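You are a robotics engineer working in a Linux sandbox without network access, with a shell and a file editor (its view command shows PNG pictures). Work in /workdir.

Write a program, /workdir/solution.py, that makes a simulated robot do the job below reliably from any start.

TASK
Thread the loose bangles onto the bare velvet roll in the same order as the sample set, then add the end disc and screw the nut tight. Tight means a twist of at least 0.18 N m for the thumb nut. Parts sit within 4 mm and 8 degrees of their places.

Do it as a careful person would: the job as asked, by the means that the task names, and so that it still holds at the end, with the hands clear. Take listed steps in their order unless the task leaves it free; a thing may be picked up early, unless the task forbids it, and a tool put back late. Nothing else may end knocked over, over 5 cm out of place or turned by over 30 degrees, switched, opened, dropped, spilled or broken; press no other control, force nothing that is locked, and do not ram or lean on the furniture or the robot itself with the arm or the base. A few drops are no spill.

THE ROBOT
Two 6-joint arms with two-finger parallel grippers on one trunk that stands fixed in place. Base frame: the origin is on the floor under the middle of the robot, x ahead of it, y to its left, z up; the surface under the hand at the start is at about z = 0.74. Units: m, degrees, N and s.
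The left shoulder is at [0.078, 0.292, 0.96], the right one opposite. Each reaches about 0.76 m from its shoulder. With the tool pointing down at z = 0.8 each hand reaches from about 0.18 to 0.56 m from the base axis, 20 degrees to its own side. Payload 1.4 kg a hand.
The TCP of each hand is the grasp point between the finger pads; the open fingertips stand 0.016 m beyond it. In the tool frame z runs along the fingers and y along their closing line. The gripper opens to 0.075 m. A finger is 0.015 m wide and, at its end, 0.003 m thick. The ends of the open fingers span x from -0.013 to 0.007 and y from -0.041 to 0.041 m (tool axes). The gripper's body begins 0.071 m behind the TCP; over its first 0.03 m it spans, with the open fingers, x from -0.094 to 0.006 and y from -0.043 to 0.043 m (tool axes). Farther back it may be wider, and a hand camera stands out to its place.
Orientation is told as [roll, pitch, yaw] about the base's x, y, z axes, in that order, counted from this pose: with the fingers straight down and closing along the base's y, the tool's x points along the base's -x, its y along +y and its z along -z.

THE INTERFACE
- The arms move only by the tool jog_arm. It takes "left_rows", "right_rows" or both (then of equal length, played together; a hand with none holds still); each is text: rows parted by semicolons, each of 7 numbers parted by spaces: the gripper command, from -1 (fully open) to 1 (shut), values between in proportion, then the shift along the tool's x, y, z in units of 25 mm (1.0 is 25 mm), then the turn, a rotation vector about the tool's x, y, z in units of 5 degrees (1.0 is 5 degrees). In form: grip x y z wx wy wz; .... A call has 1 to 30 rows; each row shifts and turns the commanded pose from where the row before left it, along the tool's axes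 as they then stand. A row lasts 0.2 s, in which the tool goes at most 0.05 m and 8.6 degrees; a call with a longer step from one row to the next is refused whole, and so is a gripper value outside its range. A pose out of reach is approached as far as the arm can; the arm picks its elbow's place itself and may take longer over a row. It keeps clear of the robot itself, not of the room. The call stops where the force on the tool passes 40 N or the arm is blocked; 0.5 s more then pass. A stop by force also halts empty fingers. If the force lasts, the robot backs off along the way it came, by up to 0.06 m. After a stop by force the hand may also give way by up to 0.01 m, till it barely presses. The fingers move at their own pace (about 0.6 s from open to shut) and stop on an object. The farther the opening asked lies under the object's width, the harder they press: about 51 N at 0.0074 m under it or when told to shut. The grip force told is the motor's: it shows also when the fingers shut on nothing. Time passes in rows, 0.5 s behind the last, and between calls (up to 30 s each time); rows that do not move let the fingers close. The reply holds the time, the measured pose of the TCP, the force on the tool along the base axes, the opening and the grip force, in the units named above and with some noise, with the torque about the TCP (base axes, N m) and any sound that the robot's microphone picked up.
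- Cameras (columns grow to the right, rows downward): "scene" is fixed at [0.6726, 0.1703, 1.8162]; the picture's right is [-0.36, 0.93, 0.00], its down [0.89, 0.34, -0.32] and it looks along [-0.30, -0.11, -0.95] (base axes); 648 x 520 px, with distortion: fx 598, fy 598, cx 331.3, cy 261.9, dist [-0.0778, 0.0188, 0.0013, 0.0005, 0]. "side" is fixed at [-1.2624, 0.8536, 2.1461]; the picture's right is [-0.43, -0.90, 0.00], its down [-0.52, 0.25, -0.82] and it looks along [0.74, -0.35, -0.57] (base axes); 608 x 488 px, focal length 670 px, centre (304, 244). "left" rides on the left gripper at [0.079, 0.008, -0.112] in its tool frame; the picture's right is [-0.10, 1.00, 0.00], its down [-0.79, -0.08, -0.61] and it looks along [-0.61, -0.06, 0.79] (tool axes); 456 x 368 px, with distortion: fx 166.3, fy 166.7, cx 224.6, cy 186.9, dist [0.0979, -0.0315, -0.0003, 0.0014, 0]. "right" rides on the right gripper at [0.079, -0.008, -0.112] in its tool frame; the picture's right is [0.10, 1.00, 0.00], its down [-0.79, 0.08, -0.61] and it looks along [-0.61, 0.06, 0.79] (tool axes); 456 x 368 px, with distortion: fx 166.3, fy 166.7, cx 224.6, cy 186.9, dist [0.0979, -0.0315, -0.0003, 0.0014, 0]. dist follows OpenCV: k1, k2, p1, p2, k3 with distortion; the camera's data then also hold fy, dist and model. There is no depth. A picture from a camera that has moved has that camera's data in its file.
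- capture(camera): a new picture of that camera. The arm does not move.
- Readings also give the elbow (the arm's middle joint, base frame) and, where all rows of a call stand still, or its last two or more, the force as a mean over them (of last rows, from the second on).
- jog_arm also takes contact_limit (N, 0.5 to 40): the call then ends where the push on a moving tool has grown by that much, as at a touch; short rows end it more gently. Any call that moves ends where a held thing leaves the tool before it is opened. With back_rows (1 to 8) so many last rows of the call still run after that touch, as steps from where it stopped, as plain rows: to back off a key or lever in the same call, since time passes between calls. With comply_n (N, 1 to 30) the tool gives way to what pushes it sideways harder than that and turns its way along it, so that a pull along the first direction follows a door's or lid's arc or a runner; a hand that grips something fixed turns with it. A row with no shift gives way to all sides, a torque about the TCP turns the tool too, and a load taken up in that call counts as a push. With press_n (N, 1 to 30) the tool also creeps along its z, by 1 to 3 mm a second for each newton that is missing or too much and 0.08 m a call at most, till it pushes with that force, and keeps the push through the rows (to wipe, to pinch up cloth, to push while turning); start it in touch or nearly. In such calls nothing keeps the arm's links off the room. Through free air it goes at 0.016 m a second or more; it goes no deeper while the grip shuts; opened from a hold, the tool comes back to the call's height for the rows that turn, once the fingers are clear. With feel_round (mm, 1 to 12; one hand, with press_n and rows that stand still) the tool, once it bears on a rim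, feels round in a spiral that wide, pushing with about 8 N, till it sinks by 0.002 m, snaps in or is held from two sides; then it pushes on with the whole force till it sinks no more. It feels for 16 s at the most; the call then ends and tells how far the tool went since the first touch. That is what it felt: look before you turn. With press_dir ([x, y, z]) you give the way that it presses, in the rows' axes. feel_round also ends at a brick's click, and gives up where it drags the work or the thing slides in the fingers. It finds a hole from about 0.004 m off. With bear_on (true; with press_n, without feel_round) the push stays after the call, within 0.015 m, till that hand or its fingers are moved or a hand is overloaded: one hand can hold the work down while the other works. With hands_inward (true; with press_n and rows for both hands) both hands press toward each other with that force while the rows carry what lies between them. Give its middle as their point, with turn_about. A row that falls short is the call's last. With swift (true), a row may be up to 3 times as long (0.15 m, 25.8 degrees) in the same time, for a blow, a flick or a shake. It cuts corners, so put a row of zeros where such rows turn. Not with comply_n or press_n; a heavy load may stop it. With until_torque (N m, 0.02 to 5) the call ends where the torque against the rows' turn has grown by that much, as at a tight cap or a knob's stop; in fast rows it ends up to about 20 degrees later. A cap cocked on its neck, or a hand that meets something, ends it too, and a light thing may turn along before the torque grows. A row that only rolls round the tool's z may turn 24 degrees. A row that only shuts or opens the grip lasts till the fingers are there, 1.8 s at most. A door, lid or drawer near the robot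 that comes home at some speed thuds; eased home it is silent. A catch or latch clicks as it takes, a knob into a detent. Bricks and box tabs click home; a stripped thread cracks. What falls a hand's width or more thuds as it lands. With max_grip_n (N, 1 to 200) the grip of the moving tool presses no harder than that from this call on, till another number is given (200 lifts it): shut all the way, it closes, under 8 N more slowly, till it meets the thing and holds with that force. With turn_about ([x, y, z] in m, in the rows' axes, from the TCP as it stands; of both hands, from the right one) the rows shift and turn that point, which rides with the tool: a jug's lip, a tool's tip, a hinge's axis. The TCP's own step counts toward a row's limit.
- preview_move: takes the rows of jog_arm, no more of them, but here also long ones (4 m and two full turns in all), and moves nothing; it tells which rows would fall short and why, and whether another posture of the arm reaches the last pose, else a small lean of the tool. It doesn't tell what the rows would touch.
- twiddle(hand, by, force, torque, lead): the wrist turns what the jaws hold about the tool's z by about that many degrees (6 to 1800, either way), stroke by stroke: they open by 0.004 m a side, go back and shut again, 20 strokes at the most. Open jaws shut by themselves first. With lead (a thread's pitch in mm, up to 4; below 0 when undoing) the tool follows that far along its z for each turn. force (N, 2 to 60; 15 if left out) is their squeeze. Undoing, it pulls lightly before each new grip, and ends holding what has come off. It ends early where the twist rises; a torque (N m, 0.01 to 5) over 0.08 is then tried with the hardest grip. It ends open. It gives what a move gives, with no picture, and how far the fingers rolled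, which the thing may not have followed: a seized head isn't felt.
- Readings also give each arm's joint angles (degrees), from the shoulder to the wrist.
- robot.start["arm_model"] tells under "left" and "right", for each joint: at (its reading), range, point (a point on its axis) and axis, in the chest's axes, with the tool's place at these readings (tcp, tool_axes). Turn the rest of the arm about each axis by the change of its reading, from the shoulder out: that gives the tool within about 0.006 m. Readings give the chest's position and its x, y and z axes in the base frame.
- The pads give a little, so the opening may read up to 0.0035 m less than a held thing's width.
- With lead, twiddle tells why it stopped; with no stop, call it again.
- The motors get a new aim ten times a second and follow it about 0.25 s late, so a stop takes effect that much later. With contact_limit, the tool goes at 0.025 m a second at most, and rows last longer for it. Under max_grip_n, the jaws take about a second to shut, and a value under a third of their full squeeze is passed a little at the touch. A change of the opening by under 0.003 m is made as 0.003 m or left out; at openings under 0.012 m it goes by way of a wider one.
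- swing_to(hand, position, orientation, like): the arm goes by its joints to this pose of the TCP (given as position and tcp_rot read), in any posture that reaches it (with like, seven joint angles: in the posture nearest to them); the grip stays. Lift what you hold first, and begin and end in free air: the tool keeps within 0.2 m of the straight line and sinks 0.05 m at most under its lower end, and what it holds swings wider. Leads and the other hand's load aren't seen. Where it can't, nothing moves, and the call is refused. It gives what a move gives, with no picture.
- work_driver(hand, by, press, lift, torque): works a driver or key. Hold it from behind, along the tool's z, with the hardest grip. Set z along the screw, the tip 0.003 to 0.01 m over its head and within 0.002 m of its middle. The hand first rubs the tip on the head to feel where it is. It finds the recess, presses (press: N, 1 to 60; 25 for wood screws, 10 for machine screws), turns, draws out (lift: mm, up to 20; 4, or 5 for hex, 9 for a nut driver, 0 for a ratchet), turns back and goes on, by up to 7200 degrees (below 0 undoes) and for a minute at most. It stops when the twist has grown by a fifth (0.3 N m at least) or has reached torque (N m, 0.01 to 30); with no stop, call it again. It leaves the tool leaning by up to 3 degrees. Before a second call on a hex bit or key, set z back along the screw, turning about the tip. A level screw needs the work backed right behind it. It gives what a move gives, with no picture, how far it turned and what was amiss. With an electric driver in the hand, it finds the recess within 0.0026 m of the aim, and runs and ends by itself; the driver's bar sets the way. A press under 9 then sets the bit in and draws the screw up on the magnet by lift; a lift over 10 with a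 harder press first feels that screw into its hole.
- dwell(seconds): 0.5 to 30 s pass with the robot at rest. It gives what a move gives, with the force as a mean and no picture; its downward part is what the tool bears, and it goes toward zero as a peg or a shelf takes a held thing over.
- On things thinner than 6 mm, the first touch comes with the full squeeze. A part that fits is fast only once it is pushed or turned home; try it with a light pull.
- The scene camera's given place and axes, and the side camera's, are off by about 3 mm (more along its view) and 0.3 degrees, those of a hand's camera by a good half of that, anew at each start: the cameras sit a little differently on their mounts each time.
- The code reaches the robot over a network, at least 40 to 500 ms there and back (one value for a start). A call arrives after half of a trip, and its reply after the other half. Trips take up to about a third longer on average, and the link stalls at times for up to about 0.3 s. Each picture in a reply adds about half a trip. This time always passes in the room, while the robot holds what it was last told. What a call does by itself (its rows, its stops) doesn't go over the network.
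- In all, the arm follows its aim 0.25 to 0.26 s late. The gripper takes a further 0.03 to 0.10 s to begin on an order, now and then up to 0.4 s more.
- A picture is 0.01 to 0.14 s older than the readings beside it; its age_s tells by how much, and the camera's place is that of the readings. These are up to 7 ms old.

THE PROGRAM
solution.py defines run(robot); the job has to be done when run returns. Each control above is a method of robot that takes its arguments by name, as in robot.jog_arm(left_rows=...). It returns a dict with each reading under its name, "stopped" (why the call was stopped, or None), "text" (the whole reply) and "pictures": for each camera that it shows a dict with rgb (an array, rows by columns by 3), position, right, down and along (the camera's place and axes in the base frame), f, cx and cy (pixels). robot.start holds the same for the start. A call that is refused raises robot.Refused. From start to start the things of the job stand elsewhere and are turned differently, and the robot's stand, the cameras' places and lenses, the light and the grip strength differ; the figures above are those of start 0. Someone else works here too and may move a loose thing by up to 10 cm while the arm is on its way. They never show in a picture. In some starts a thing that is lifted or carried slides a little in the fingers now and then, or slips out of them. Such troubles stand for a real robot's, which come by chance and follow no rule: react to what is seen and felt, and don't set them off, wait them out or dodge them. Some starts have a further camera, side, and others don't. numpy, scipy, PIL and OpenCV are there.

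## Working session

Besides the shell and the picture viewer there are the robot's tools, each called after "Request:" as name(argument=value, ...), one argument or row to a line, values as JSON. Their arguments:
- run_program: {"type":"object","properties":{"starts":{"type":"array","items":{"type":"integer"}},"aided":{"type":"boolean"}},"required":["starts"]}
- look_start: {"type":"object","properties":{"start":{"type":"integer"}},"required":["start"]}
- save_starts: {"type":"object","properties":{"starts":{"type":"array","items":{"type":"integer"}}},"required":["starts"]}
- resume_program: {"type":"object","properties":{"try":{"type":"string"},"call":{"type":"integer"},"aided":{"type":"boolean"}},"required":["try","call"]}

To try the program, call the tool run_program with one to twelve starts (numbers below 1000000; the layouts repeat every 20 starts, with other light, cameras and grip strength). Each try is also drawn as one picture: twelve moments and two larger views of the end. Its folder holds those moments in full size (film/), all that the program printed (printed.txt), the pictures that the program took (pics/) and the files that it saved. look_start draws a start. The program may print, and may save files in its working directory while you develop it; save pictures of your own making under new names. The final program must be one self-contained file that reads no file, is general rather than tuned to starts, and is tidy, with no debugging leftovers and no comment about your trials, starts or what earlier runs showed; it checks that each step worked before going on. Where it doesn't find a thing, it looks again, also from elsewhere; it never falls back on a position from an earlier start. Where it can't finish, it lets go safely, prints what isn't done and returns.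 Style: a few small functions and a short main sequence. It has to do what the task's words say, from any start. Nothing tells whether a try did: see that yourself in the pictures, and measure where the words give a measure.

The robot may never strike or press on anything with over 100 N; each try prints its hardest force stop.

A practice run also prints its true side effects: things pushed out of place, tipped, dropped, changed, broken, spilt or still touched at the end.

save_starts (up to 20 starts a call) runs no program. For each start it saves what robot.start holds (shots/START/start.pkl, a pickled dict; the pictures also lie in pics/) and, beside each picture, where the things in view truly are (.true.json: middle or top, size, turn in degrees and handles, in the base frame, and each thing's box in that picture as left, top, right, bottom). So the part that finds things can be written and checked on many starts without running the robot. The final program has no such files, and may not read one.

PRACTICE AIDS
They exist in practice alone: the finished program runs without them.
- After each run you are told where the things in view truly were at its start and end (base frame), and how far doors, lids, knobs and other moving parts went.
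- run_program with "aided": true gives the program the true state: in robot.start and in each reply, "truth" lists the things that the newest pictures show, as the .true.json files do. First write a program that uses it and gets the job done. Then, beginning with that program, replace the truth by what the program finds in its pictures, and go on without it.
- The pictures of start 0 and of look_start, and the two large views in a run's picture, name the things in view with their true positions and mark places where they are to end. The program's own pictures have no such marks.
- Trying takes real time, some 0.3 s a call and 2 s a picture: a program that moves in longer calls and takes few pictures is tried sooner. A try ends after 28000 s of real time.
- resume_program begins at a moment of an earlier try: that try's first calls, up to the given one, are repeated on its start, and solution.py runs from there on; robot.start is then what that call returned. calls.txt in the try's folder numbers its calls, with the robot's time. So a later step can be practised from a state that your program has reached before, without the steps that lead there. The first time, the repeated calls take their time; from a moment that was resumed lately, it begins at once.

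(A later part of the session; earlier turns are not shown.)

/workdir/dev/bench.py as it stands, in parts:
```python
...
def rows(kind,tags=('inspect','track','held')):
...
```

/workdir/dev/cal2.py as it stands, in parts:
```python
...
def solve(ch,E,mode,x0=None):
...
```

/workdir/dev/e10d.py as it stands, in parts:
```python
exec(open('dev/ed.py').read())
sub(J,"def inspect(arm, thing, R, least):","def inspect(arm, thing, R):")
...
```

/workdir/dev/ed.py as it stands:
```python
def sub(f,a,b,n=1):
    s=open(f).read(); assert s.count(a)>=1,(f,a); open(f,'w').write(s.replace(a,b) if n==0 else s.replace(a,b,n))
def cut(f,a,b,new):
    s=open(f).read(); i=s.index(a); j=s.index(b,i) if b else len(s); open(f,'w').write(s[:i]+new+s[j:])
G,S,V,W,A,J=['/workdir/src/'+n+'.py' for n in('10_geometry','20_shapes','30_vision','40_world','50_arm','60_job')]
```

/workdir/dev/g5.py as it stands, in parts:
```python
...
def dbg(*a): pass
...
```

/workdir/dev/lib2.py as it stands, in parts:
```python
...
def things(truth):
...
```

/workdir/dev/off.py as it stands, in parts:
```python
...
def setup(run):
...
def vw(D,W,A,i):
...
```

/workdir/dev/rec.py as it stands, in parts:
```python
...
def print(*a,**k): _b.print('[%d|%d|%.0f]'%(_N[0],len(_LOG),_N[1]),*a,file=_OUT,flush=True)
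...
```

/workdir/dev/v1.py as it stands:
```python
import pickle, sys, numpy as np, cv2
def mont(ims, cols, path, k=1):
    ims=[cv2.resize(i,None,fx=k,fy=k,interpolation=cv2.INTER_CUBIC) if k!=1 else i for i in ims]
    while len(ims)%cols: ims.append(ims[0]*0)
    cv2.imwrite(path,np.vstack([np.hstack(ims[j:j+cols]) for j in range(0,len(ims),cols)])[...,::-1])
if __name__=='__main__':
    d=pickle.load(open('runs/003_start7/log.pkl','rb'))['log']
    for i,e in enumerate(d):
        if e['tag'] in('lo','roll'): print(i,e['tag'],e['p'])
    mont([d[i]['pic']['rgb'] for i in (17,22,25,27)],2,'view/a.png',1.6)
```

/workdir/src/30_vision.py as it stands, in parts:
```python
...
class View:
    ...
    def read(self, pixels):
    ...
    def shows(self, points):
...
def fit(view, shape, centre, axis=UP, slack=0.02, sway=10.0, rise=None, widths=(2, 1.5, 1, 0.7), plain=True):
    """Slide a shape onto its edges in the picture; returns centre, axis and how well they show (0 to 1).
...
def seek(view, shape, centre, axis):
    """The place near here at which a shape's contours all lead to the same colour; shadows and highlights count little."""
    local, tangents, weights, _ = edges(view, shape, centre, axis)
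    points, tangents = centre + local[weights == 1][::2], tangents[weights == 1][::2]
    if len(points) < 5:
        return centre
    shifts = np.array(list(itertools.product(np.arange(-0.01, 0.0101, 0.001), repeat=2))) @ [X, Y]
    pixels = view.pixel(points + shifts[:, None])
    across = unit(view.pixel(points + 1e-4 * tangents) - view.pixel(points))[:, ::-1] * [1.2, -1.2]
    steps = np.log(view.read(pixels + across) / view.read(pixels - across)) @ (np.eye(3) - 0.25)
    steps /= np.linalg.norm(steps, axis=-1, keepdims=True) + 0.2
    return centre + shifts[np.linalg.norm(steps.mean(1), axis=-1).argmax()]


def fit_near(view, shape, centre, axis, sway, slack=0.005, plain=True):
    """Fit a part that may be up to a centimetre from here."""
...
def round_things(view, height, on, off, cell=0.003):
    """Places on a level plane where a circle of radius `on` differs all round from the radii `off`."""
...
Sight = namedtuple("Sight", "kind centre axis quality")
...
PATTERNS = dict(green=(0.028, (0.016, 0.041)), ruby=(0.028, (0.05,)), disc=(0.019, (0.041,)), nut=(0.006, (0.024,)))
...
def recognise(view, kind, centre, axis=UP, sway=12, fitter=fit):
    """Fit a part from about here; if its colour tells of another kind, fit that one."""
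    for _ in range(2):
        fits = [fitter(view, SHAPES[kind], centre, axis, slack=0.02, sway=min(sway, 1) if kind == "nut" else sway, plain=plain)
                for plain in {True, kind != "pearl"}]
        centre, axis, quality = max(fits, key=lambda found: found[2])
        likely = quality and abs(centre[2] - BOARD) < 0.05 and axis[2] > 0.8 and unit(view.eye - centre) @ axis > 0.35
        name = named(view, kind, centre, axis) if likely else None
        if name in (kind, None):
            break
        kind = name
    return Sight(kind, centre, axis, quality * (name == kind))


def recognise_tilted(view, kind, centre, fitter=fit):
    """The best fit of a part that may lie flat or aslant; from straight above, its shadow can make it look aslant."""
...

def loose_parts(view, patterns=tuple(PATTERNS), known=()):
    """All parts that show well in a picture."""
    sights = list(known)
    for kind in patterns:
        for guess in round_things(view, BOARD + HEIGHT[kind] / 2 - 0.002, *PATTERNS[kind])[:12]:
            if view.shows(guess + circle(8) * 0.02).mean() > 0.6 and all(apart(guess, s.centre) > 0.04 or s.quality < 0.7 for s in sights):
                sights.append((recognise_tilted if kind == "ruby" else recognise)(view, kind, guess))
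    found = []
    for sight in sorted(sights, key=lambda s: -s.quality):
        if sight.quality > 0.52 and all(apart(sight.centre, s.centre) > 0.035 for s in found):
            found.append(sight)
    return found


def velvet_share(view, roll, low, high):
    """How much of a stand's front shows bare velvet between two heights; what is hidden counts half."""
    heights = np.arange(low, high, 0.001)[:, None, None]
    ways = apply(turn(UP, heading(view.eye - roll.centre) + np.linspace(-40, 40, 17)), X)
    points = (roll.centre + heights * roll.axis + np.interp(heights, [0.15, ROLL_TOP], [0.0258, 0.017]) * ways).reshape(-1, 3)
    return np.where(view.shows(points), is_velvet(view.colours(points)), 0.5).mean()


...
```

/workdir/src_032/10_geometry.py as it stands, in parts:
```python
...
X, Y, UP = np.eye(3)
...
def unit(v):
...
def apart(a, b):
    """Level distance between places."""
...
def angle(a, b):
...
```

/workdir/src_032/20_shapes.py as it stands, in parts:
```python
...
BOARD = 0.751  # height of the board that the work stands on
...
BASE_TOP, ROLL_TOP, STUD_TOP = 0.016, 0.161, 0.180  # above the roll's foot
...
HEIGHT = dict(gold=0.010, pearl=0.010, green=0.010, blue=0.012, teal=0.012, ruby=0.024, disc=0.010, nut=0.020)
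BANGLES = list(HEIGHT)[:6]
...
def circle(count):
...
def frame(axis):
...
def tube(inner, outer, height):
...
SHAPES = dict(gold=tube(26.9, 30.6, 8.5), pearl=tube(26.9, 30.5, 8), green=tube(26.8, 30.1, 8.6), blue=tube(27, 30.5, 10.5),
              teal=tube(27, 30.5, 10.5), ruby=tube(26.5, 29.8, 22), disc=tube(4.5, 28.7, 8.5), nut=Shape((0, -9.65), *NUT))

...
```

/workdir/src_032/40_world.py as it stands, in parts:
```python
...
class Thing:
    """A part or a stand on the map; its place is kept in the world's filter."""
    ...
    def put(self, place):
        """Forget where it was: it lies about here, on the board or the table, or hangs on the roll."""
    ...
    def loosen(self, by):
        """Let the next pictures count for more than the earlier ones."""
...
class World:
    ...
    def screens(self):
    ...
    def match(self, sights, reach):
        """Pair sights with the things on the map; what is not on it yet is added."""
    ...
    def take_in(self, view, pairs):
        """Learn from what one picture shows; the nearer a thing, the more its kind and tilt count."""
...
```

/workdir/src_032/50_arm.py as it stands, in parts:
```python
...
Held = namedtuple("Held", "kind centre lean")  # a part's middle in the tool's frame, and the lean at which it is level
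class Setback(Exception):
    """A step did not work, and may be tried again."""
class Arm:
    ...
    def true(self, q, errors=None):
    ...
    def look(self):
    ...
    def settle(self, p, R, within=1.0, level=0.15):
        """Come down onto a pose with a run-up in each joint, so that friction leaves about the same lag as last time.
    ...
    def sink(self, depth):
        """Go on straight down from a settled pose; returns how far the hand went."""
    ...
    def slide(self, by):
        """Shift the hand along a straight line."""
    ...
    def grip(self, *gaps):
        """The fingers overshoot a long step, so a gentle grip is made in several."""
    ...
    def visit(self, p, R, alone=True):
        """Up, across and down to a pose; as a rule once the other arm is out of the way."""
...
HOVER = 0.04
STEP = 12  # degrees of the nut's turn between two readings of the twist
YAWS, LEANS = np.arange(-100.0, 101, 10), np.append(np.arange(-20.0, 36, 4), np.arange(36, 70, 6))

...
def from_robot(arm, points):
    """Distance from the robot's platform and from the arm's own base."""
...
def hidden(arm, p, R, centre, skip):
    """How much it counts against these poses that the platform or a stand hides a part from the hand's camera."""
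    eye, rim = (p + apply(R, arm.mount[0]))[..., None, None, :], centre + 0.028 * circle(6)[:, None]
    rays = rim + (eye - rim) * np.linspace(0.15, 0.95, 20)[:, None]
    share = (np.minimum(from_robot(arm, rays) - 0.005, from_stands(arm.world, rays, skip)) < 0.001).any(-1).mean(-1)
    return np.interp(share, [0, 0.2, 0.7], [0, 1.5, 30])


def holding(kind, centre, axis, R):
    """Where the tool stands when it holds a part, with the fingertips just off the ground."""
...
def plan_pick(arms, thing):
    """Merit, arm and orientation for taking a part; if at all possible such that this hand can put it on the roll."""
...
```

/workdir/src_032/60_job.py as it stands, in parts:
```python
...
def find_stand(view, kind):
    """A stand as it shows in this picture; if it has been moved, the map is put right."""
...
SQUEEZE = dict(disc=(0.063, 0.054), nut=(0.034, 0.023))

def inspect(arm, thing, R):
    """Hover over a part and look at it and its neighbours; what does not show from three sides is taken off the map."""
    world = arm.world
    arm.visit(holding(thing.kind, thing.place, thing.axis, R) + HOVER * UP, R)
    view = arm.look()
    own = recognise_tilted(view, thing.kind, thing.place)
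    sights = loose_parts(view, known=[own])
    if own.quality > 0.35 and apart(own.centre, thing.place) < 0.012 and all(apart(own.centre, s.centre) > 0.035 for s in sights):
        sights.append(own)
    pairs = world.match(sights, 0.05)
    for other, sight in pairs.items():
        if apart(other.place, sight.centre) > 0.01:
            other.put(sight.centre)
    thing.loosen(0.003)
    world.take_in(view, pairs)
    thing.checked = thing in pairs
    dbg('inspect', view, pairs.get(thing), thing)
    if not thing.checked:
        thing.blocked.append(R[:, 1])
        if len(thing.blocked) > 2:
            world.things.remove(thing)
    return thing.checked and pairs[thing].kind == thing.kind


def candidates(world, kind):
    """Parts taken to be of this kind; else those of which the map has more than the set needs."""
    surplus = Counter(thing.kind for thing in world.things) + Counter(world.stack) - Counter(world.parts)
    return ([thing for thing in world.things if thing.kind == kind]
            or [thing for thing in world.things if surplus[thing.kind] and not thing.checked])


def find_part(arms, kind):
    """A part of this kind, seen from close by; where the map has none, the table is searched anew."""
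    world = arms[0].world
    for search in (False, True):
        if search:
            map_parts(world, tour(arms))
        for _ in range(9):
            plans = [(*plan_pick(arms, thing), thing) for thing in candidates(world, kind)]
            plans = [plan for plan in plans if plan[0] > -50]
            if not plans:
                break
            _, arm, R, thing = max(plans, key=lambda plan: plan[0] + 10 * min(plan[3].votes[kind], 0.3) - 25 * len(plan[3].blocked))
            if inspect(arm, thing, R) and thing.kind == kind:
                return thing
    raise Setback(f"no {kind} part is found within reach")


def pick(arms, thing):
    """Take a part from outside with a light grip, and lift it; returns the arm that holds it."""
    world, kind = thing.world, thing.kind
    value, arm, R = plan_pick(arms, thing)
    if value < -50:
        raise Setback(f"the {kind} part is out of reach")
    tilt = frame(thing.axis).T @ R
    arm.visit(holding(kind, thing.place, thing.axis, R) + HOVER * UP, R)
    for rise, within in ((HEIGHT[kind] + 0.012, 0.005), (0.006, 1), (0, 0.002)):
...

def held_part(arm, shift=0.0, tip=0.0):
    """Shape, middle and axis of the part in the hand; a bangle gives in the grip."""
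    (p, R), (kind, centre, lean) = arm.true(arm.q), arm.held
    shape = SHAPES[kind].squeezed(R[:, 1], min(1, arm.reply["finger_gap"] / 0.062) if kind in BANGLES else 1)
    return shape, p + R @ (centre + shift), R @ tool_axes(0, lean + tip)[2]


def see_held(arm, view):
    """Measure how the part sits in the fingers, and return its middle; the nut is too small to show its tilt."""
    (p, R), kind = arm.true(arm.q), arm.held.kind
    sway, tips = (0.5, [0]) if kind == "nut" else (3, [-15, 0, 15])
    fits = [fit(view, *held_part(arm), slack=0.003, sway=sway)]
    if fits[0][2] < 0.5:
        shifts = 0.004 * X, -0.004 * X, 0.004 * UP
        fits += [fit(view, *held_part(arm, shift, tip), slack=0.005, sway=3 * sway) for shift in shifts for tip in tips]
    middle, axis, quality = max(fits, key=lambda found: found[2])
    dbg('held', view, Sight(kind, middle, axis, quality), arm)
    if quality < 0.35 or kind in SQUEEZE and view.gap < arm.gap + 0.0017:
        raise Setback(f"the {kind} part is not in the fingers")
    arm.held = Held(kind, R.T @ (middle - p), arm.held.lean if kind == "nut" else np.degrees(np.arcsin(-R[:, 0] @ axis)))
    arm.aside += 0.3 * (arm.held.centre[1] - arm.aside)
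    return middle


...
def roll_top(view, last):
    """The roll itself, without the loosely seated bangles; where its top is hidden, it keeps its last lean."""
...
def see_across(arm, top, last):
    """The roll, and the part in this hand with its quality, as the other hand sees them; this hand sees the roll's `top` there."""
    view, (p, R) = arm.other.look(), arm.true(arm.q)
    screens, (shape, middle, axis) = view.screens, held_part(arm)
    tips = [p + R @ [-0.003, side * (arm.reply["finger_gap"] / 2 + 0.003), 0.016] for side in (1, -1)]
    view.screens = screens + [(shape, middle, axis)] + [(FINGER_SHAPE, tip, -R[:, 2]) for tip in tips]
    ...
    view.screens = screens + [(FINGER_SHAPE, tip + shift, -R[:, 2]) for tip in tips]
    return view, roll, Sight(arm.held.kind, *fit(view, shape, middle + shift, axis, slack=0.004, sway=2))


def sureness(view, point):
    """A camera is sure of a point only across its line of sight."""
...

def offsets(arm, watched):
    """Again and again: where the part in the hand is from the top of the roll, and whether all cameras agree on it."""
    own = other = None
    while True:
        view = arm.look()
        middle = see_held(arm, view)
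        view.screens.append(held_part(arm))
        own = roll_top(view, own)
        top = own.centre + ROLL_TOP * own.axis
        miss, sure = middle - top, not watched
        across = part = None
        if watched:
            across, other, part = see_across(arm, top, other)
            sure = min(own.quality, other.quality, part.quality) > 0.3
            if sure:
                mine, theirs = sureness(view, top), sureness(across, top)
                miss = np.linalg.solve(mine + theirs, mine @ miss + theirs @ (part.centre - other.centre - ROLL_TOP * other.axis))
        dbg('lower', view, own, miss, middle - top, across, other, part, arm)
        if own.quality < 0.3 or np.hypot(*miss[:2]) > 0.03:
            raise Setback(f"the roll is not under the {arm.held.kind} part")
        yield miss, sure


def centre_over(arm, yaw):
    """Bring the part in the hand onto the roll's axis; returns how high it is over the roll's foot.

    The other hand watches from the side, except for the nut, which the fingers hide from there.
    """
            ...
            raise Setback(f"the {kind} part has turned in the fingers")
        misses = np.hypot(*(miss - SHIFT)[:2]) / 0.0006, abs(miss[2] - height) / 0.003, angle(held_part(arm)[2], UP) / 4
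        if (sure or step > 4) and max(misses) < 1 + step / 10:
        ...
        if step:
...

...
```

```bash
cd /workdir; cat > /tmp/e.py <<'E'
exec(open('dev/ed.py').read())
cut(V,'def loose_parts','def velvet_share','''def loose_parts(view, patterns=tuple(PATTERNS), known=()):
    """All parts that show well in a picture; `known` ones, which were expected there, need show less well."""
    def worth(sight):
        return sight.quality + 0.15 * any(sight is other for other in known)

    sights = list(known)
    for kind in patterns:
        for guess in round_things(view, BOARD + HEIGHT[kind] / 2 - 0.002, *PATTERNS[kind])[:12]:
            if view.shows(guess + circle(8) * 0.02).mean() > 0.6 and all(apart(guess, s.centre) > 0.04 or worth(s) < 0.7 for s in sights):
                sights.append(recognise_tilted(view, kind, guess) if kind == "ruby" else recognise(view, kind, guess, fitter=fit_near if kind == "nut" else fit))
    found = []
    for sight in sorted(sights, key=worth, reverse=True):
        if worth(sight) > 0.52 and all(apart(sight.centre, s.centre) > 0.035 for s in found):
            found.append(sight)
    return found


''')
cut(J,'def inspect(','def candidates','''def inspect(arm, thing, R, kind):
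    """Hover over what may be a part of this kind, and look at it and its neighbours.

    What does not show from three sides is taken off the map.
    """
    world = arm.world
    arm.visit(holding(thing.kind, thing.place, thing.axis, R) + HOVER * UP, R)
    view = arm.look()
    own = recognise_tilted(view, kind, thing.place, fit_near)
    pairs = world.match(loose_parts(view, known=[own] * bool(apart(own.centre, thing.place) < 0.015)), 0.05)
    for other, sight in pairs.items():
        if apart(other.place, sight.centre) > 0.01:
            other.put(sight.centre)
    thing.loosen(0.003)
    world.take_in(view, pairs)
    thing.checked = thing in pairs
    dbg('inspect', view, pairs.get(thing), thing)
    if not thing.checked:
        thing.blocked.append(R[:, 1])
        if len(thing.blocked) > 2:
            world.things.remove(thing)
    return thing.checked and pairs[thing].kind == thing.kind == kind


''')
sub(J,'if inspect(arm, thing, R) and thing.kind == kind:','if inspect(arm, thing, R, kind):')
cut(J,'def pick(','def held_part','''def track(arm, thing):
    """Put the map right by a close look at a part; did it show?"""
    view = arm.look()
    sight = Sight(thing.kind, *fit_near(view, SHAPES[thing.kind], thing.place, thing.axis, 1 if thing.kind == "nut" else 3))
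    dbg('track', view, sight, thing)
    if sight.quality > 0.35 and apart(sight.centre, thing.place) < 0.01:
        thing.loosen(0.001)
        arm.world.take_in(view, {thing: sight})
        return True


def pick(arms, thing):
    """Take a part from outside with a light grip, and lift it; returns the arm that holds it."""
    world, kind = thing.world, thing.kind
    value, arm, R = plan_pick(arms, thing)
    if value < -50:
        raise Setback(f"the {kind} part is out of reach")
    tilt = frame(thing.axis).T @ R
    thing.blocked.append(R[:, 1])
    arm.visit(holding(kind, thing.place, thing.axis, R) + HOVER * UP, R)
    for rise, within in ((0.012, 0.004), (0.003, 0.0015)):
        R = frame(thing.axis) @ tilt
        arm.settle(holding(kind, thing.place, thing.axis, R) + (HEIGHT[kind] + rise) * UP, R, within)
        if not track(arm, thing):
            raise Setback(f"the {kind} part is not where it was")
    for _ in range(2):
        p, R = arm.true(arm.q)
        arm.sink(max(0, (p - holding(kind, thing.place, thing.axis, R))[2]))
    track(arm, thing)
    dbg('grip', arm, thing)
    p, R = arm.true(arm.q)
    if np.linalg.norm((p - holding(kind, thing.place, thing.axis, R)) * [0.7, 0.7, 1]) > 0.005:
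        raise Setback(f"the hand does not get to the {kind} part")
    arm.held = Held(kind, R.T @ (thing.place - p) * [1, 0, 1], np.degrees(np.arcsin(-R[:, 0] @ thing.axis)))
    arm.grip(*SQUEEZE.get(kind, (0.0655, 0.0618, 0.0582)))
    world.vacated += [thing.place] * (thing in world.things)
    arm.slide(HOVER * UP)
    see_held(arm, arm.look())
    world.things = [other for other in world.things if other is not thing]
    return arm


''')
cut(J,'''    sway, tips = (0.5''','''    arm.held = Held(kind, R.T @ (middle''','''    sway, tips = (0.5, [0]) if kind == "nut" else (3, [0, -15, 15])
    fits = [fit(view, *held_part(arm), slack=0.003, sway=sway)]
    if fits[0][2] < (0.5 if kind in BANGLES else 0.65):
        fits += [fit_near(view, *held_part(arm, rise * UP, tip), 2 * sway) for rise in (0, 0.004) for tip in tips]
    middle, axis, quality = max(fits, key=lambda found: found[2])
    dbg('held', view, Sight(kind, middle, axis, quality), arm)
    empty = view.gap < arm.gap + 0.0017 if kind in SQUEEZE else arm.reply["finger_force"] < 0.2 and quality < 0.55
    if empty:
        arm.held = None
    if empty or quality < 0.35:
        raise Setback(f"the {kind} part is not in the fingers")
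''')
# anchor the roll fits to the first look
cut(J,'def offsets(','def centre_over','''def offsets(arm, watched):
    """Again and again: where the part in the hand is from the top of the roll, and whether all cameras agree on it.

    The first looks, from higher up, show the roll best, and all later fits start from them.
    """
    first = first_across = None
    while True:
        view = arm.look()
        middle = see_held(arm, view)
        view.screens.append(held_part(arm))
        own = roll_top(view, first)
        first, top = first or own, own.centre + ROLL_TOP * own.axis
        miss, sure = middle - top, not watched
        across = part = other = None
        if watched:
            across, other, part = see_across(arm, top, first_across)
            first_across, sure = first_across or other, min(own.quality, other.quality, part.quality) > 0.3
            if sure:
                mine, theirs = sureness(view, top), sureness(across, top)
                miss = np.linalg.solve(mine + theirs, mine @ miss + theirs @ (part.centre - other.centre - ROLL_TOP * other.axis))
        dbg('lower', view, own, miss, middle - top, across, other, part, arm)
        if own.quality < 0.3 or np.hypot(*miss[:2]) > 0.03:
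            raise Setback(f"the roll is not under the {arm.held.kind} part")
        yield miss, sure


''')
sub(J,"abs(miss[2] - height) / 0.003,","abs(miss[2] - height) / (0.003 + 0.0001 * step ** 2),")
sub(A,"from_robot(arm, rays) - 0.005","from_robot(arm, rays) - 0.01")
E
python3 /tmp/e.py; grep -n "def roll_top" -A12 src/60_job.py | head -3; cat dev/g5.py | head -40
```

```text
280:def roll_top(view, last):
281-    """The roll itself, without the loosely seated bangles; where its top is hidden, it keeps its last lean."""
282-    world = view.arm.world
from g2 import *
def dbg(*a): pass
rng=np.random.default_rng(int(sys.argv[1]) if len(sys.argv)>1 else 0)
for n in range(20):
    W,arms,b=world(n,rng); s=''
    if len(W.stands)<2: print(n,'no stands'); continue
    roll=W.stands['roll']; vals=[]; seen={}; t0=time.time()
    for t in W.things:
        val,arm,R=plan_pick(arms,t); lean=np.degrees(np.arcsin(-R[:,0]@t.axis)); vals.append(val)
        if val<-5: s+=' %s(%.2f,%.2f)%.0f'%(t.kind,*t.place[:2],val); continue
        if t.kind=='nut': continue
        key=arm.side[0]+'%.0f'%lean
        if key in seen: continue
        p=holding(t.kind,t.place,t.axis,R); arm.held=Held(t.kind,R.T@(t.place-p),lean)
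        v,yaw=plan_carry(arm,roll.place+poised(t.kind)*UP,lean,roll); R=tool_axes(yaw,lean); p=roll.place+ROLL_TOP*UP-R@arm.held.centre
        o=arm.other; o.q=o.angles(np.array([0.23, 0.45 * o.out, 1.14]), tool_axes(30 * o.out, 45))
        t1=time.time(); w,p2,R2=plan_watch(arm,p,R); eye=p2+R2@o.mount[0]; ray=unit((roll.place-eye)*[1,1,0])
        seen[key]='%s:%.0f/%.0f d%.0f a%.0f o%.0f'%(key,v,w,apart(eye,roll.place)*100,np.degrees(np.arccos(abs(ray@R[:,1]))),angle(ray,unit(R2[:,2]*[1,1,0])))
    print(n,roll.place[:2].round(2),s,'|',' ; '.join(seen.values()),'t %.1f/%.2f'%((t1-t0)/13,time.time()-t1))
```

```bash
cd /workdir; cat > /tmp/e.py <<'E'
exec(open('dev/ed.py').read())
sub(V,"repeat=2))) @ [X, Y]","repeat=2))) @ frame(unit(view.eye - centre)).T[:2]")
sub(J,'''    first = first_across = None
    while True:''','''    first, first_across, bias = None, None, np.zeros(3)  # `bias`: what the other hand's view last added to this hand's
    while True:''')
sub(J,'''        miss, sure = middle - top, not watched
''','''        sure = not watched
''')
sub(J,"see_across(arm, top, first_across)","see_across(arm, top - bias, first_across)")
sub(J,'''                mine, theirs = sureness(view, top), sureness(across, top)
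                miss = np.linalg.solve(mine + theirs, mine @ miss + theirs @ (part.centre - other.centre - ROLL_TOP * other.axis))
''','''                mine, theirs = sureness(view, top), sureness(across, top)
                bias = np.linalg.solve(mine + theirs, theirs @ (part.centre - other.centre - ROLL_TOP * other.axis - middle + top))
        miss = middle - top + bias
''')
sub(J,'''    return view, roll, Sight(arm.held.kind, *fit(view, shape, middle + shift, axis, slack=0.004, sway=2))''',
'''    found = fit(view, shape, middle + shift, axis, slack=0.004, sway=2)
    return view, roll, Sight(arm.held.kind, *(found if found[2] > 0.35 else fit_near(view, shape, middle + shift, axis, 2)))''')
sub(J,'''def roll_top(view, last):
    """The roll itself, without the loosely seated bangles; where its top is hidden, it keeps its last lean."""
    world = view.arm.world
    last, sway = (last, 0.2) if last else (find_stand(view, "roll"), 1)''','''def roll_top(view, last):
    """The roll itself, without the loosely seated bangles; where its top is hidden, it keeps the lean it was `last` seen with."""
    world = view.arm.world
    last, sway = (last, 0.2) if last else (find_stand(view, "roll"), 1)''')
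E
python3 /tmp/e.py; cat > dev/b12.py <<'E'
from bench import *
for kind in sys.argv[1:]:
    R=[]
    for n,(r,v) in enumerate(rows(kind,('inspect','track'))):
        if r['tilt']>2 or r['true'][2]>.8 or (kind not in('nut','ruby','disc') and n%2): continue
        rng=np.random.default_rng(n)
        for _ in range(1 if kind!='nut' else 2):
            c,ax,q=fit_near(v,SHAPES[kind],r['true']+rng.normal(0,.003,3)*[1,1,.5],UP,1 if kind=='nut' else 3)
            if q>.35: R.append([*((c-r['true'])*1000),angle(ax,UP),q])
    R=np.array(R); e=np.linalg.norm(R[:,:3],axis=1)
    print(kind,len(R),'mean',R[:,:3].mean(0).round(1),'sd',R[:,:3].std(0).round(1),'>4mm',(e>4).sum(),'>7',(e>7).sum(),'tilt med %.1f >5 %d >10 %d'%(np.median(R[:,3]),(R[:,3]>5).sum(),(R[:,3]>10).sum()),'q',np.percentile(R[:,4],[2,10,50]).round(2))
E
(python3 dev/b12.py gold disc green nut > /tmp/o1 & python3 dev/b12.py teal ruby pearl blue > /tmp/o2; wait); cat /tmp/o1 /tmp/o2; sed -i 's/ @ frame(unit(view.eye - centre)).T\[:2\]/ @ [X, Y]/' src/30_vision.py;  (python3 dev/b12.py gold disc green nut > /tmp/o1 & python3 dev/b12.py teal ruby pearl blue > /tmp/o2; wait); cat /tmp/o1 /tmp/o2
```

```text
gold 122 mean [ 0.6 -0.1  0.2] sd [1.1 1.  1.2] >4mm 4 >7 0 tilt med 0.8 >5 0 >10 0 q [0.41 0.56 0.66]
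disc 52 mean [ 0.6 -0.3 -3.1] sd [0.8 1.  1.4] >4mm 21 >7 0 tilt med 0.6 >5 0 >10 0 q [0.71 0.72 0.78]
green 103 mean [-0.1 -0.   0.1] sd [0.6 0.6 0.5] >4mm 0 >7 0 tilt med 0.7 >5 0 >10 0 q [0.64 0.69 0.74]
nut 110 mean [-0.2 -0.3 -0.2] sd [1.  1.2 1. ] >4mm 0 >7 0 tilt med 0.1 >5 0 >10 0 q [0.6  0.65 0.77]
teal 109 mean [ 0.   0.1 -0.2] sd [0.6 0.7 0.3] >4mm 0 >7 0 tilt med 1.0 >5 0 >10 0 q [0.71 0.73 0.76]
ruby 56 mean [-1.2  0.1 -2. ] sd [1.4 2.6 2.6] >4mm 22 >7 6 tilt med 1.7 >5 0 >10 0 q [0.53 0.57 0.62]
pearl 82 mean [-0.8 -0.2  0.2] sd [1.5 1.1 1.5] >4mm 4 >7 1 tilt med 1.4 >5 0 >10 0 q [0.5  0.53 0.64]
blue 78 mean [ 0.1 -0.  -0.2] sd [0.6 0.5 0.4] >4mm 0 >7 0 tilt med 0.8 >5 0 >10 0 q [0.69 0.72 0.77]
gold 123 mean [ 0.6 -0.1  0.3] sd [1.1 1.  1.1] >4mm 3 >7 0 tilt med 0.7 >5 0 >10 0 q [0.39 0.55 0.65]
disc 52 mean [ 0.5 -0.3 -3.1] sd [0.8 1.  1.4] >4mm 23 >7 0 tilt med 0.6 >5 0 >10 0 q [0.71 0.72 0.78]
green 103 mean [-0.  -0.   0.1] sd [0.6 0.6 0.6] >4mm 0 >7 0 tilt med 0.7 >5 0 >10 0 q [0.64 0.69 0.74]
nut 110 mean [-0.3 -0.3 -0.1] sd [1.  1.2 1. ] >4mm 0 >7 0 tilt med 0.1 >5 0 >10 0 q [0.6  0.65 0.77]
teal 109 mean [ 0.   0.1 -0.2] sd [0.6 0.7 0.4] >4mm 0 >7 0 tilt med 1.0 >5 0 >10 0 q [0.7  0.73 0.76]
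ruby 54 mean [-1.3 -0.1 -1.6] sd [2.1 2.3 2.2] >4mm 19 >7 5 tilt med 1.8 >5 1 >10 0 q [0.5  0.56 0.61]
pearl 82 mean [-0.8 -0.2  0.3] sd [1.6 1.1 1.4] >4mm 4 >7 2 tilt med 1.4 >5 0 >10 0 q [0.48 0.53 0.64]
blue 78 mean [ 0.1 -0.  -0.2] sd [0.6 0.5 0.4] >4mm 0 >7 0 tilt med 0.8 >5 0 >10 0 q [0.69 0.72 0.77]
```

```bash
cd /workdir; sed -i 's/repeat=2))) @ \[X, Y\]/repeat=2))) @ frame(unit(view.eye - centre)).T[:2]/' src/30_vision.py; cat > dev/b13.py <<'E'
from bench import *
kind=sys.argv[1]; data=[(r,v) for r,v in rows(kind,('inspect','track')) if r['tilt']<=2 and r['true'][2]<.8 and 'x' and not r['name'].startswith('032_810')]
for dims in eval(sys.argv[2]):
    sh=tube(*dims); R=[]
    for r,v in data:
        c,ax,q=fit_near(v,sh,r['true'],UP,3)
        if q>.35: R.append([*((c-r['true'])*1000),angle(ax,UP),q,(c-r['true'])@unit(c-v.eye)*1000])
    R=np.array(R); print(kind,dims,len(R),'mean',R[:,:3].mean(0).round(1),'sd',R[:,:3].std(0).round(1),'tilt %.1f q %.3f depth %.1f'%(np.median(R[:,3]),R[:,4].mean(),R[:,5].mean()))
E
(python3 dev/b13.py disc "[(4.5,28.7,8.5),(4.5,28.2,8.5),(4.5,28.2,7.5),(4.5,28.0,9.5),(5,28.1,8.5),(4,28.1,8.5)]" > /tmp/o1 & python3 dev/b13.py ruby "[(26.5,29.8,22),(26.2,29.4,22),(26.2,29.4,21),(26.5,29.4,23),(26,29.6,22),(26.6,29.2,22),(26.2,29.4,20)]" > /tmp/o2; wait); cat /tmp/o1 /tmp/o2
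```

```text
disc (4.5, 28.7, 8.5) 44 mean [ 0.6 -0.4 -3.2] sd [0.8 1.  1.4] tilt 0.6 q 0.787 depth 2.6
disc (4.5, 28.2, 8.5) 44 mean [-1.  -0.5 -1.7] sd [0.9 1.  1.4] tilt 0.6 q 0.786 depth 0.2
disc (4.5, 28.2, 7.5) 44 mean [-1.7 -0.6 -0.7] sd [0.9 1.2 1.3] tilt 0.6 q 0.782 depth -1.0
disc (4.5, 28.0, 9.5) 44 mean [-0.9 -0.6 -1.9] sd [1.  1.  1.5] tilt 0.8 q 0.756 depth 0.5
disc (5, 28.1, 8.5) 44 mean [-1.3 -0.6 -1.2] sd [0.9 1.1 1.4] tilt 0.6 q 0.762 depth -0.4
disc (4, 28.1, 8.5) 44 mean [-1.2 -0.6 -1.5] sd [0.9 1.1 1.4] tilt 0.5 q 0.784 depth -0.1
ruby (26.5, 29.8, 22) 47 mean [-1.1 -0.4 -1.8] sd [1.2 1.6 2.1] tilt 1.4 q 0.617 depth 0.2
ruby (26.2, 29.4, 22) 47 mean [-2.1 -0.3 -0.8] sd [1.1 1.8 2.1] tilt 1.2 q 0.612 depth -1.3
ruby (26.2, 29.4, 21) 47 mean [-2.6 -0.3  0. ] sd [1.1 2.  2.1] tilt 1.6 q 0.628 depth -2.3
ruby (26.5, 29.4, 23) 47 mean [-1.4 -0.3 -1.6] sd [1.2 1.6 2.1] tilt 1.4 q 0.600 depth -0.2
ruby (26, 29.6, 22) 47 mean [-1.8 -0.4 -1.2] sd [1.2 1.8 2.2] tilt 1.1 q 0.613 depth -0.8
ruby (26.6, 29.2, 22) 47 mean [-2.5 -0.1 -0.3] sd [1.  2.  2.1] tilt 2.0 q 0.624 depth -2.0
ruby (26.2, 29.4, 20) 47 mean [-3.2 -0.2  0.8] sd [1.1 2.2 2.1] tilt 1.4 q 0.621 depth -3.3
```

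```bash
cd /workdir; cat dev/modes.py dev/rec.py; cat src/10_geometry.py | sed -n 1,50p
```

```text
# ======== DEV ONLY: test modes by start number ========
import os as _os
_START=int(_os.getcwd().split('start')[-1]) if 'start' in _os.getcwd() else 0
SHIFT=np.zeros(3); _MODE=_START//100; _rng=np.random.default_rng(_START)
_LIMIT={3:(1500,3000),7:(800,1800)}.get(_MODE,(3300,5800)); SPIN=False
if _MODE==3: read_sample=lambda arms:()
if _MODE==7: read_sample=lambda arms:tuple(str(k) for k in _rng.permutation('gold teal pearl blue green ruby green blue pearl teal gold'.split()))
if _MODE in(6,7):
    _centre=centre_over; _done=set()
    def centre_over(arm,yaw):
        global SHIFT
        n=len(arm.world.stack); s=np.zeros(3)
        if arm.held.kind in BANGLES:
            if n not in _done: s=turn(UP,_rng.uniform(0,360))@X*_rng.choice([0,0,0,2.2,2.5,4] if _MODE==6 else [0,2.2,2.5,3,4])/1000
            _done.add(n); print('cond',arm.held.kind,n,_mm(s))
        SHIFT=turn(UP,yaw)@s
        return _centre(arm,yaw)


# ======== DEV ONLY: recording wrapper ========
import pickle as _pickle, builtins as _b, traceback as _tb, time as _time
np.set_printoptions(precision=4,suppress=True,linewidth=220)
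_LIMIT=globals().get('_LIMIT',(3600,5400)); _W0=_time.time()
_OUT=open('out.txt','w'); _LOG=[]; _N=[0,0.]
def print(*a,**k): _b.print('[%d|%d|%.0f]'%(_N[0],len(_LOG),_N[1]),*a,file=_OUT,flush=True)
class _Rec:
    def __init__(s,robot): s._r=robot; s.start=robot.start; s.Refused=robot.Refused; s.last=dict(robot.start); s.truth=robot.start.get('truth')
    def __getattr__(s,name):
        f=getattr(s._r,name)
        def call(**k):
            try: return call2(**k)
            except s.Refused as e: print('REFUSED',name,str(e)[:200]); raise
        def call2(**k):
            r=f(**k); _N[0]+=1
            if name=='swing_to':
                h=k['hand']; d=np.subtract(r[h+'_position'],s.last[h+'_position'])*1000; w=np.subtract(r[h+'_tcp_rot'],s.last[h+'_tcp_rot'])
                if abs(d).max()>3 or abs(w).max()>2 or _N[0]<20: print('RENEW',h,d.round(0),w.round(1),'%.1f s'%(r['time_s']-_N[1]),r['stopped'])
            if r.get('stopped') and 'left the tool' in r['stopped']: print('LEFT',list(k)[0],r['stopped'][:200])
            if r.get('truth') is not None: s.truth=r['truth']
            if name=='capture':
                _LOG.append(dict(call=_N[0],side=k['camera'],pic=r['pictures'][k['camera']],truth=r.get('truth'),read={a:b for a,b in s.last.items() if a.startswith(('left','right'))},note={}))
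            else: s.last=r; _N[1]=r.get('time_s',0)
            if r.get('stopped') and 'left the tool' not in r['stopped']:
                h='left' if 'left hand' in r['stopped'] else 'right'
                print('STOPPED',r['stopped'][:100],r[h+'_position'],r[h+'_tcp_rot'],r[h+'_force'],[f.name for f in _tb.extract_stack()[-7:-1]])
            for l in r.get('text','').split('\n') if name!='capture' else []:
                if l and not l.startswith(('time_s','left_','right_','chest ','stopped','truth','left joints allow','right joints allow','stops so far','head pan')): print('TEXT',l[:250])
            if _N[1]>_LIMIT[0] or _time.time()-_W0>_LIMIT[1]: raise RuntimeError('dev limit')
            return r
        return call
_run=run
def run(robot):
    global _AIDED; _AIDED=robot.start.get('truth') is not None
    rec=_Rec(robot); t0=_time.process_time(); w0=_time.time()
    try: _run(rec)
    except Exception: print(_tb.format_exc())
    finally:
        print('cpu %.0f wall %.0f'%(_time.process_time()-t0,_time.time()-w0)); _pickle.dump(dict(log=_LOG,start=robot.start,extra=globals().get('_EXTRA')),open('log.pkl','wb'))
import contextlib
import copy
import functools
import itertools
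from collections import Counter, namedtuple

import cv2
import numpy as np
from scipy import ndimage
from scipy.spatial.transform import Rotation

X, Y, UP = np.eye(3)


# ---------------------------------------------------------------- geometry

def unit(v):
    return v / (np.linalg.norm(v, axis=-1, keepdims=True) + 1e-12)


def turn(axis, degrees=1.0):
    """Rotation matrices about an axis; any number of angles or axes at once."""
    vector = np.asarray(axis) * np.radians(degrees)[..., None]
    return Rotation.from_rotvec(vector.reshape(-1, 3)).as_matrix().reshape(*vector.shape, 3)


def apply(R, v):
    return (R @ np.asarray(v)[..., None])[..., 0]


def tool_axes(yaw, lean, roll=0.0):
    """Tool orientation: fingers down, leaning forward by `lean`, facing `yaw`."""
    return turn(UP, yaw) @ turn(-Y, lean) @ turn(X, roll) @ np.diag([-1.0, 1.0, -1.0])


def heading(v):
    return np.degrees(np.arctan2(v[..., 1], v[..., 0]))


def apart(a, b):
    """Level distance between places."""
    return np.linalg.norm((a - b)[..., :2], axis=-1)


def angle(a, b):
    return np.degrees(np.arccos(np.clip(a @ b, -1, 1)))


class Chain:
    """Closed-form kinematics of one arm, with its lengths and limits taken from the arm model."""
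```

```bash
cd /workdir; cat > /tmp/e.py <<'E'
exec(open('dev/ed.py').read())
sub(S,"disc=tube(4.5, 28.7, 8.5)","disc=tube(4.5, 28.3, 8.3)")
sub(A,"np.arange(36, 70, 6)","np.arange(36, 80, 6)")
sub(V,'''    """Fit a part from about here; if its colour tells of another kind, fit that one."""
''','''    """Fit a part from about here; if its colour tells of another kind, fit that one."""
    on_edge = axis[2] < 0.1
''')
sub(V,"abs(centre[2] - BOARD) < 0.05 and axis[2] > 0.8 and unit(view.eye - centre) @ axis > 0.35",
      "abs(centre[2] - BOARD) < 0.05 and (on_edge or axis[2] > 0.8 and unit(view.eye - centre) @ axis > 0.35)")
sub(V,'''def loose_parts(''','''def recognise_close(view, kind, centre):
    """The best fit of a part from close by; if its middle is high over the board, it may stand on its edge."""
    sight = recognise_tilted(view, kind, centre, fit_near)
    if kind != "nut" and max(centre[2], sight.centre[2]) > BOARD + 0.019:
        upright = max((recognise(view, kind, centre, way, 8, fit_near) for way in circle(16) if way[0] > 0), key=lambda sight: sight.quality)
        return upright if upright.quality > max(0.5, sight.quality - 0.1) else sight
    return sight


def loose_parts(''')
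sub(J,"own = recognise_tilted(view, kind, thing.place, fit_near)","own = recognise_close(view, kind, thing.place)")
E
python3 /tmp/e.py; cat > dev/p2.py <<'E'
from off import *
def dbg(*a): pass
D,W,A=setup('032_start806')
def prep(i):
    e=D['log'][i]; W.stands={}; W.stack=e['stack']; W.state=W.state[:34]; W.cover=W.cover[:34,:34]
    for k,p in e['stands'].items(): W.stands[k]=Thing(W,Sight(k,p,UP,1)); W.state[W.stands[k].slot]=p
    return e,vw(D,W,A,i)
for i in(156,157,158,188,190,192,211,214,216,221,222,241,242,244):
    e,v=prep(i); s=recognise_close(v,'blue',np.array([.226,.029,.779]) if i<160 else np.array([.221,.022,.782])); print(i,s.kind,s.centre.round(3),s.axis.round(2),round(s.quality,2))
E
python3 dev/p2.py; python3 dev/g5.py 1 | cut -d'|' -f1
```

```text
156 blue [0.226 0.022 0.784] [ 0.49 -0.87 -0.01] 0.66
157 blue [0.226 0.022 0.781] [ 0.48 -0.88 -0.01] 0.78
158 blue [0.225 0.023 0.784] [ 0.48 -0.88  0.01] 0.75
188 blue [0.221 0.021 0.781] [ 0.35 -0.94 -0.02] 0.78
190 blue [0.223 0.02  0.783] [ 0.33 -0.94 -0.01] 0.75
192 blue [0.222 0.018 0.784] [ 0.34 -0.94  0.  ] 0.71
211 blue [0.22  0.023 0.784] [ 0.34 -0.94  0.  ] 0.7
214 blue [0.221 0.02  0.783] [ 0.35 -0.94 -0.03] 0.68
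216 blue [0.218 0.02  0.786] [ 0.31 -0.95  0.05] 0.79
221 blue [0.221 0.022 0.781] [ 0.34 -0.94 -0.01] 0.72
222 blue [0.221 0.021 0.781] [ 0.34 -0.94 -0.02] 0.76
241 blue [0.219 0.021 0.783] [ 0.34 -0.94  0.01] 0.68
242 blue [0.22  0.02  0.783] [ 0.33 -0.94 -0.01] 0.71
244 blue [0.222 0.02  0.781] [ 0.34 -0.94  0.01] 0.78
0 [0.38 0.02]  
1 [0.4  0.06]  gold(0.21,-0.19)-17 blue(0.21,0.10)-17 green(0.21,0.01)-18 teal(0.21,-0.29)-17 gold(0.21,0.24)-17 
2 [0.39 0.03]  
3 [ 0.53 -0.06]  teal(0.41,0.32)-15 ruby(0.59,0.06)-16 green(0.39,0.23)-15 pearl(0.52,0.16)-15 disc(0.58,0.27)-15 
4 [0.38 0.08]  green(0.20,0.05)-18 teal(0.21,-0.22)-17 
5 [ 0.37 -0.04]  gold(0.22,0.23)-17 
6 [ 0.38 -0.06]  
7 [ 0.5  -0.16]  teal(0.51,0.27)-15 green(0.41,0.27)-15 disc(0.55,0.17)-15 
8 [0.39 0.13]  teal(0.22,-0.22)-16 
9 [ 0.42 -0.02]  
10 [ 0.52 -0.08]  teal(0.55,0.32)-15 ruby(0.64,-0.05)-26 green(0.41,0.23)-15 disc(0.60,0.20)-15 
11 [ 0.38 -0.07]  green(0.22,0.28)-17 gold(0.21,0.17)-17 
12 [0.47 0.08]  
13 [ 0.42 -0.08]  
14 [ 0.42 -0.06]  
15 [ 0.36 -0.08]  
16 [ 0.49 -0.04]  ruby(0.61,0.15)-17 
17 [ 0.38 -0.08]  blue(0.20,0.02)-18 
18 [0.43 0.08]  ruby(0.56,0.07)-17 
19 [0.4 0.1]  gold(0.20,-0.15)-18 teal(0.21,-0.28)-17 
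```

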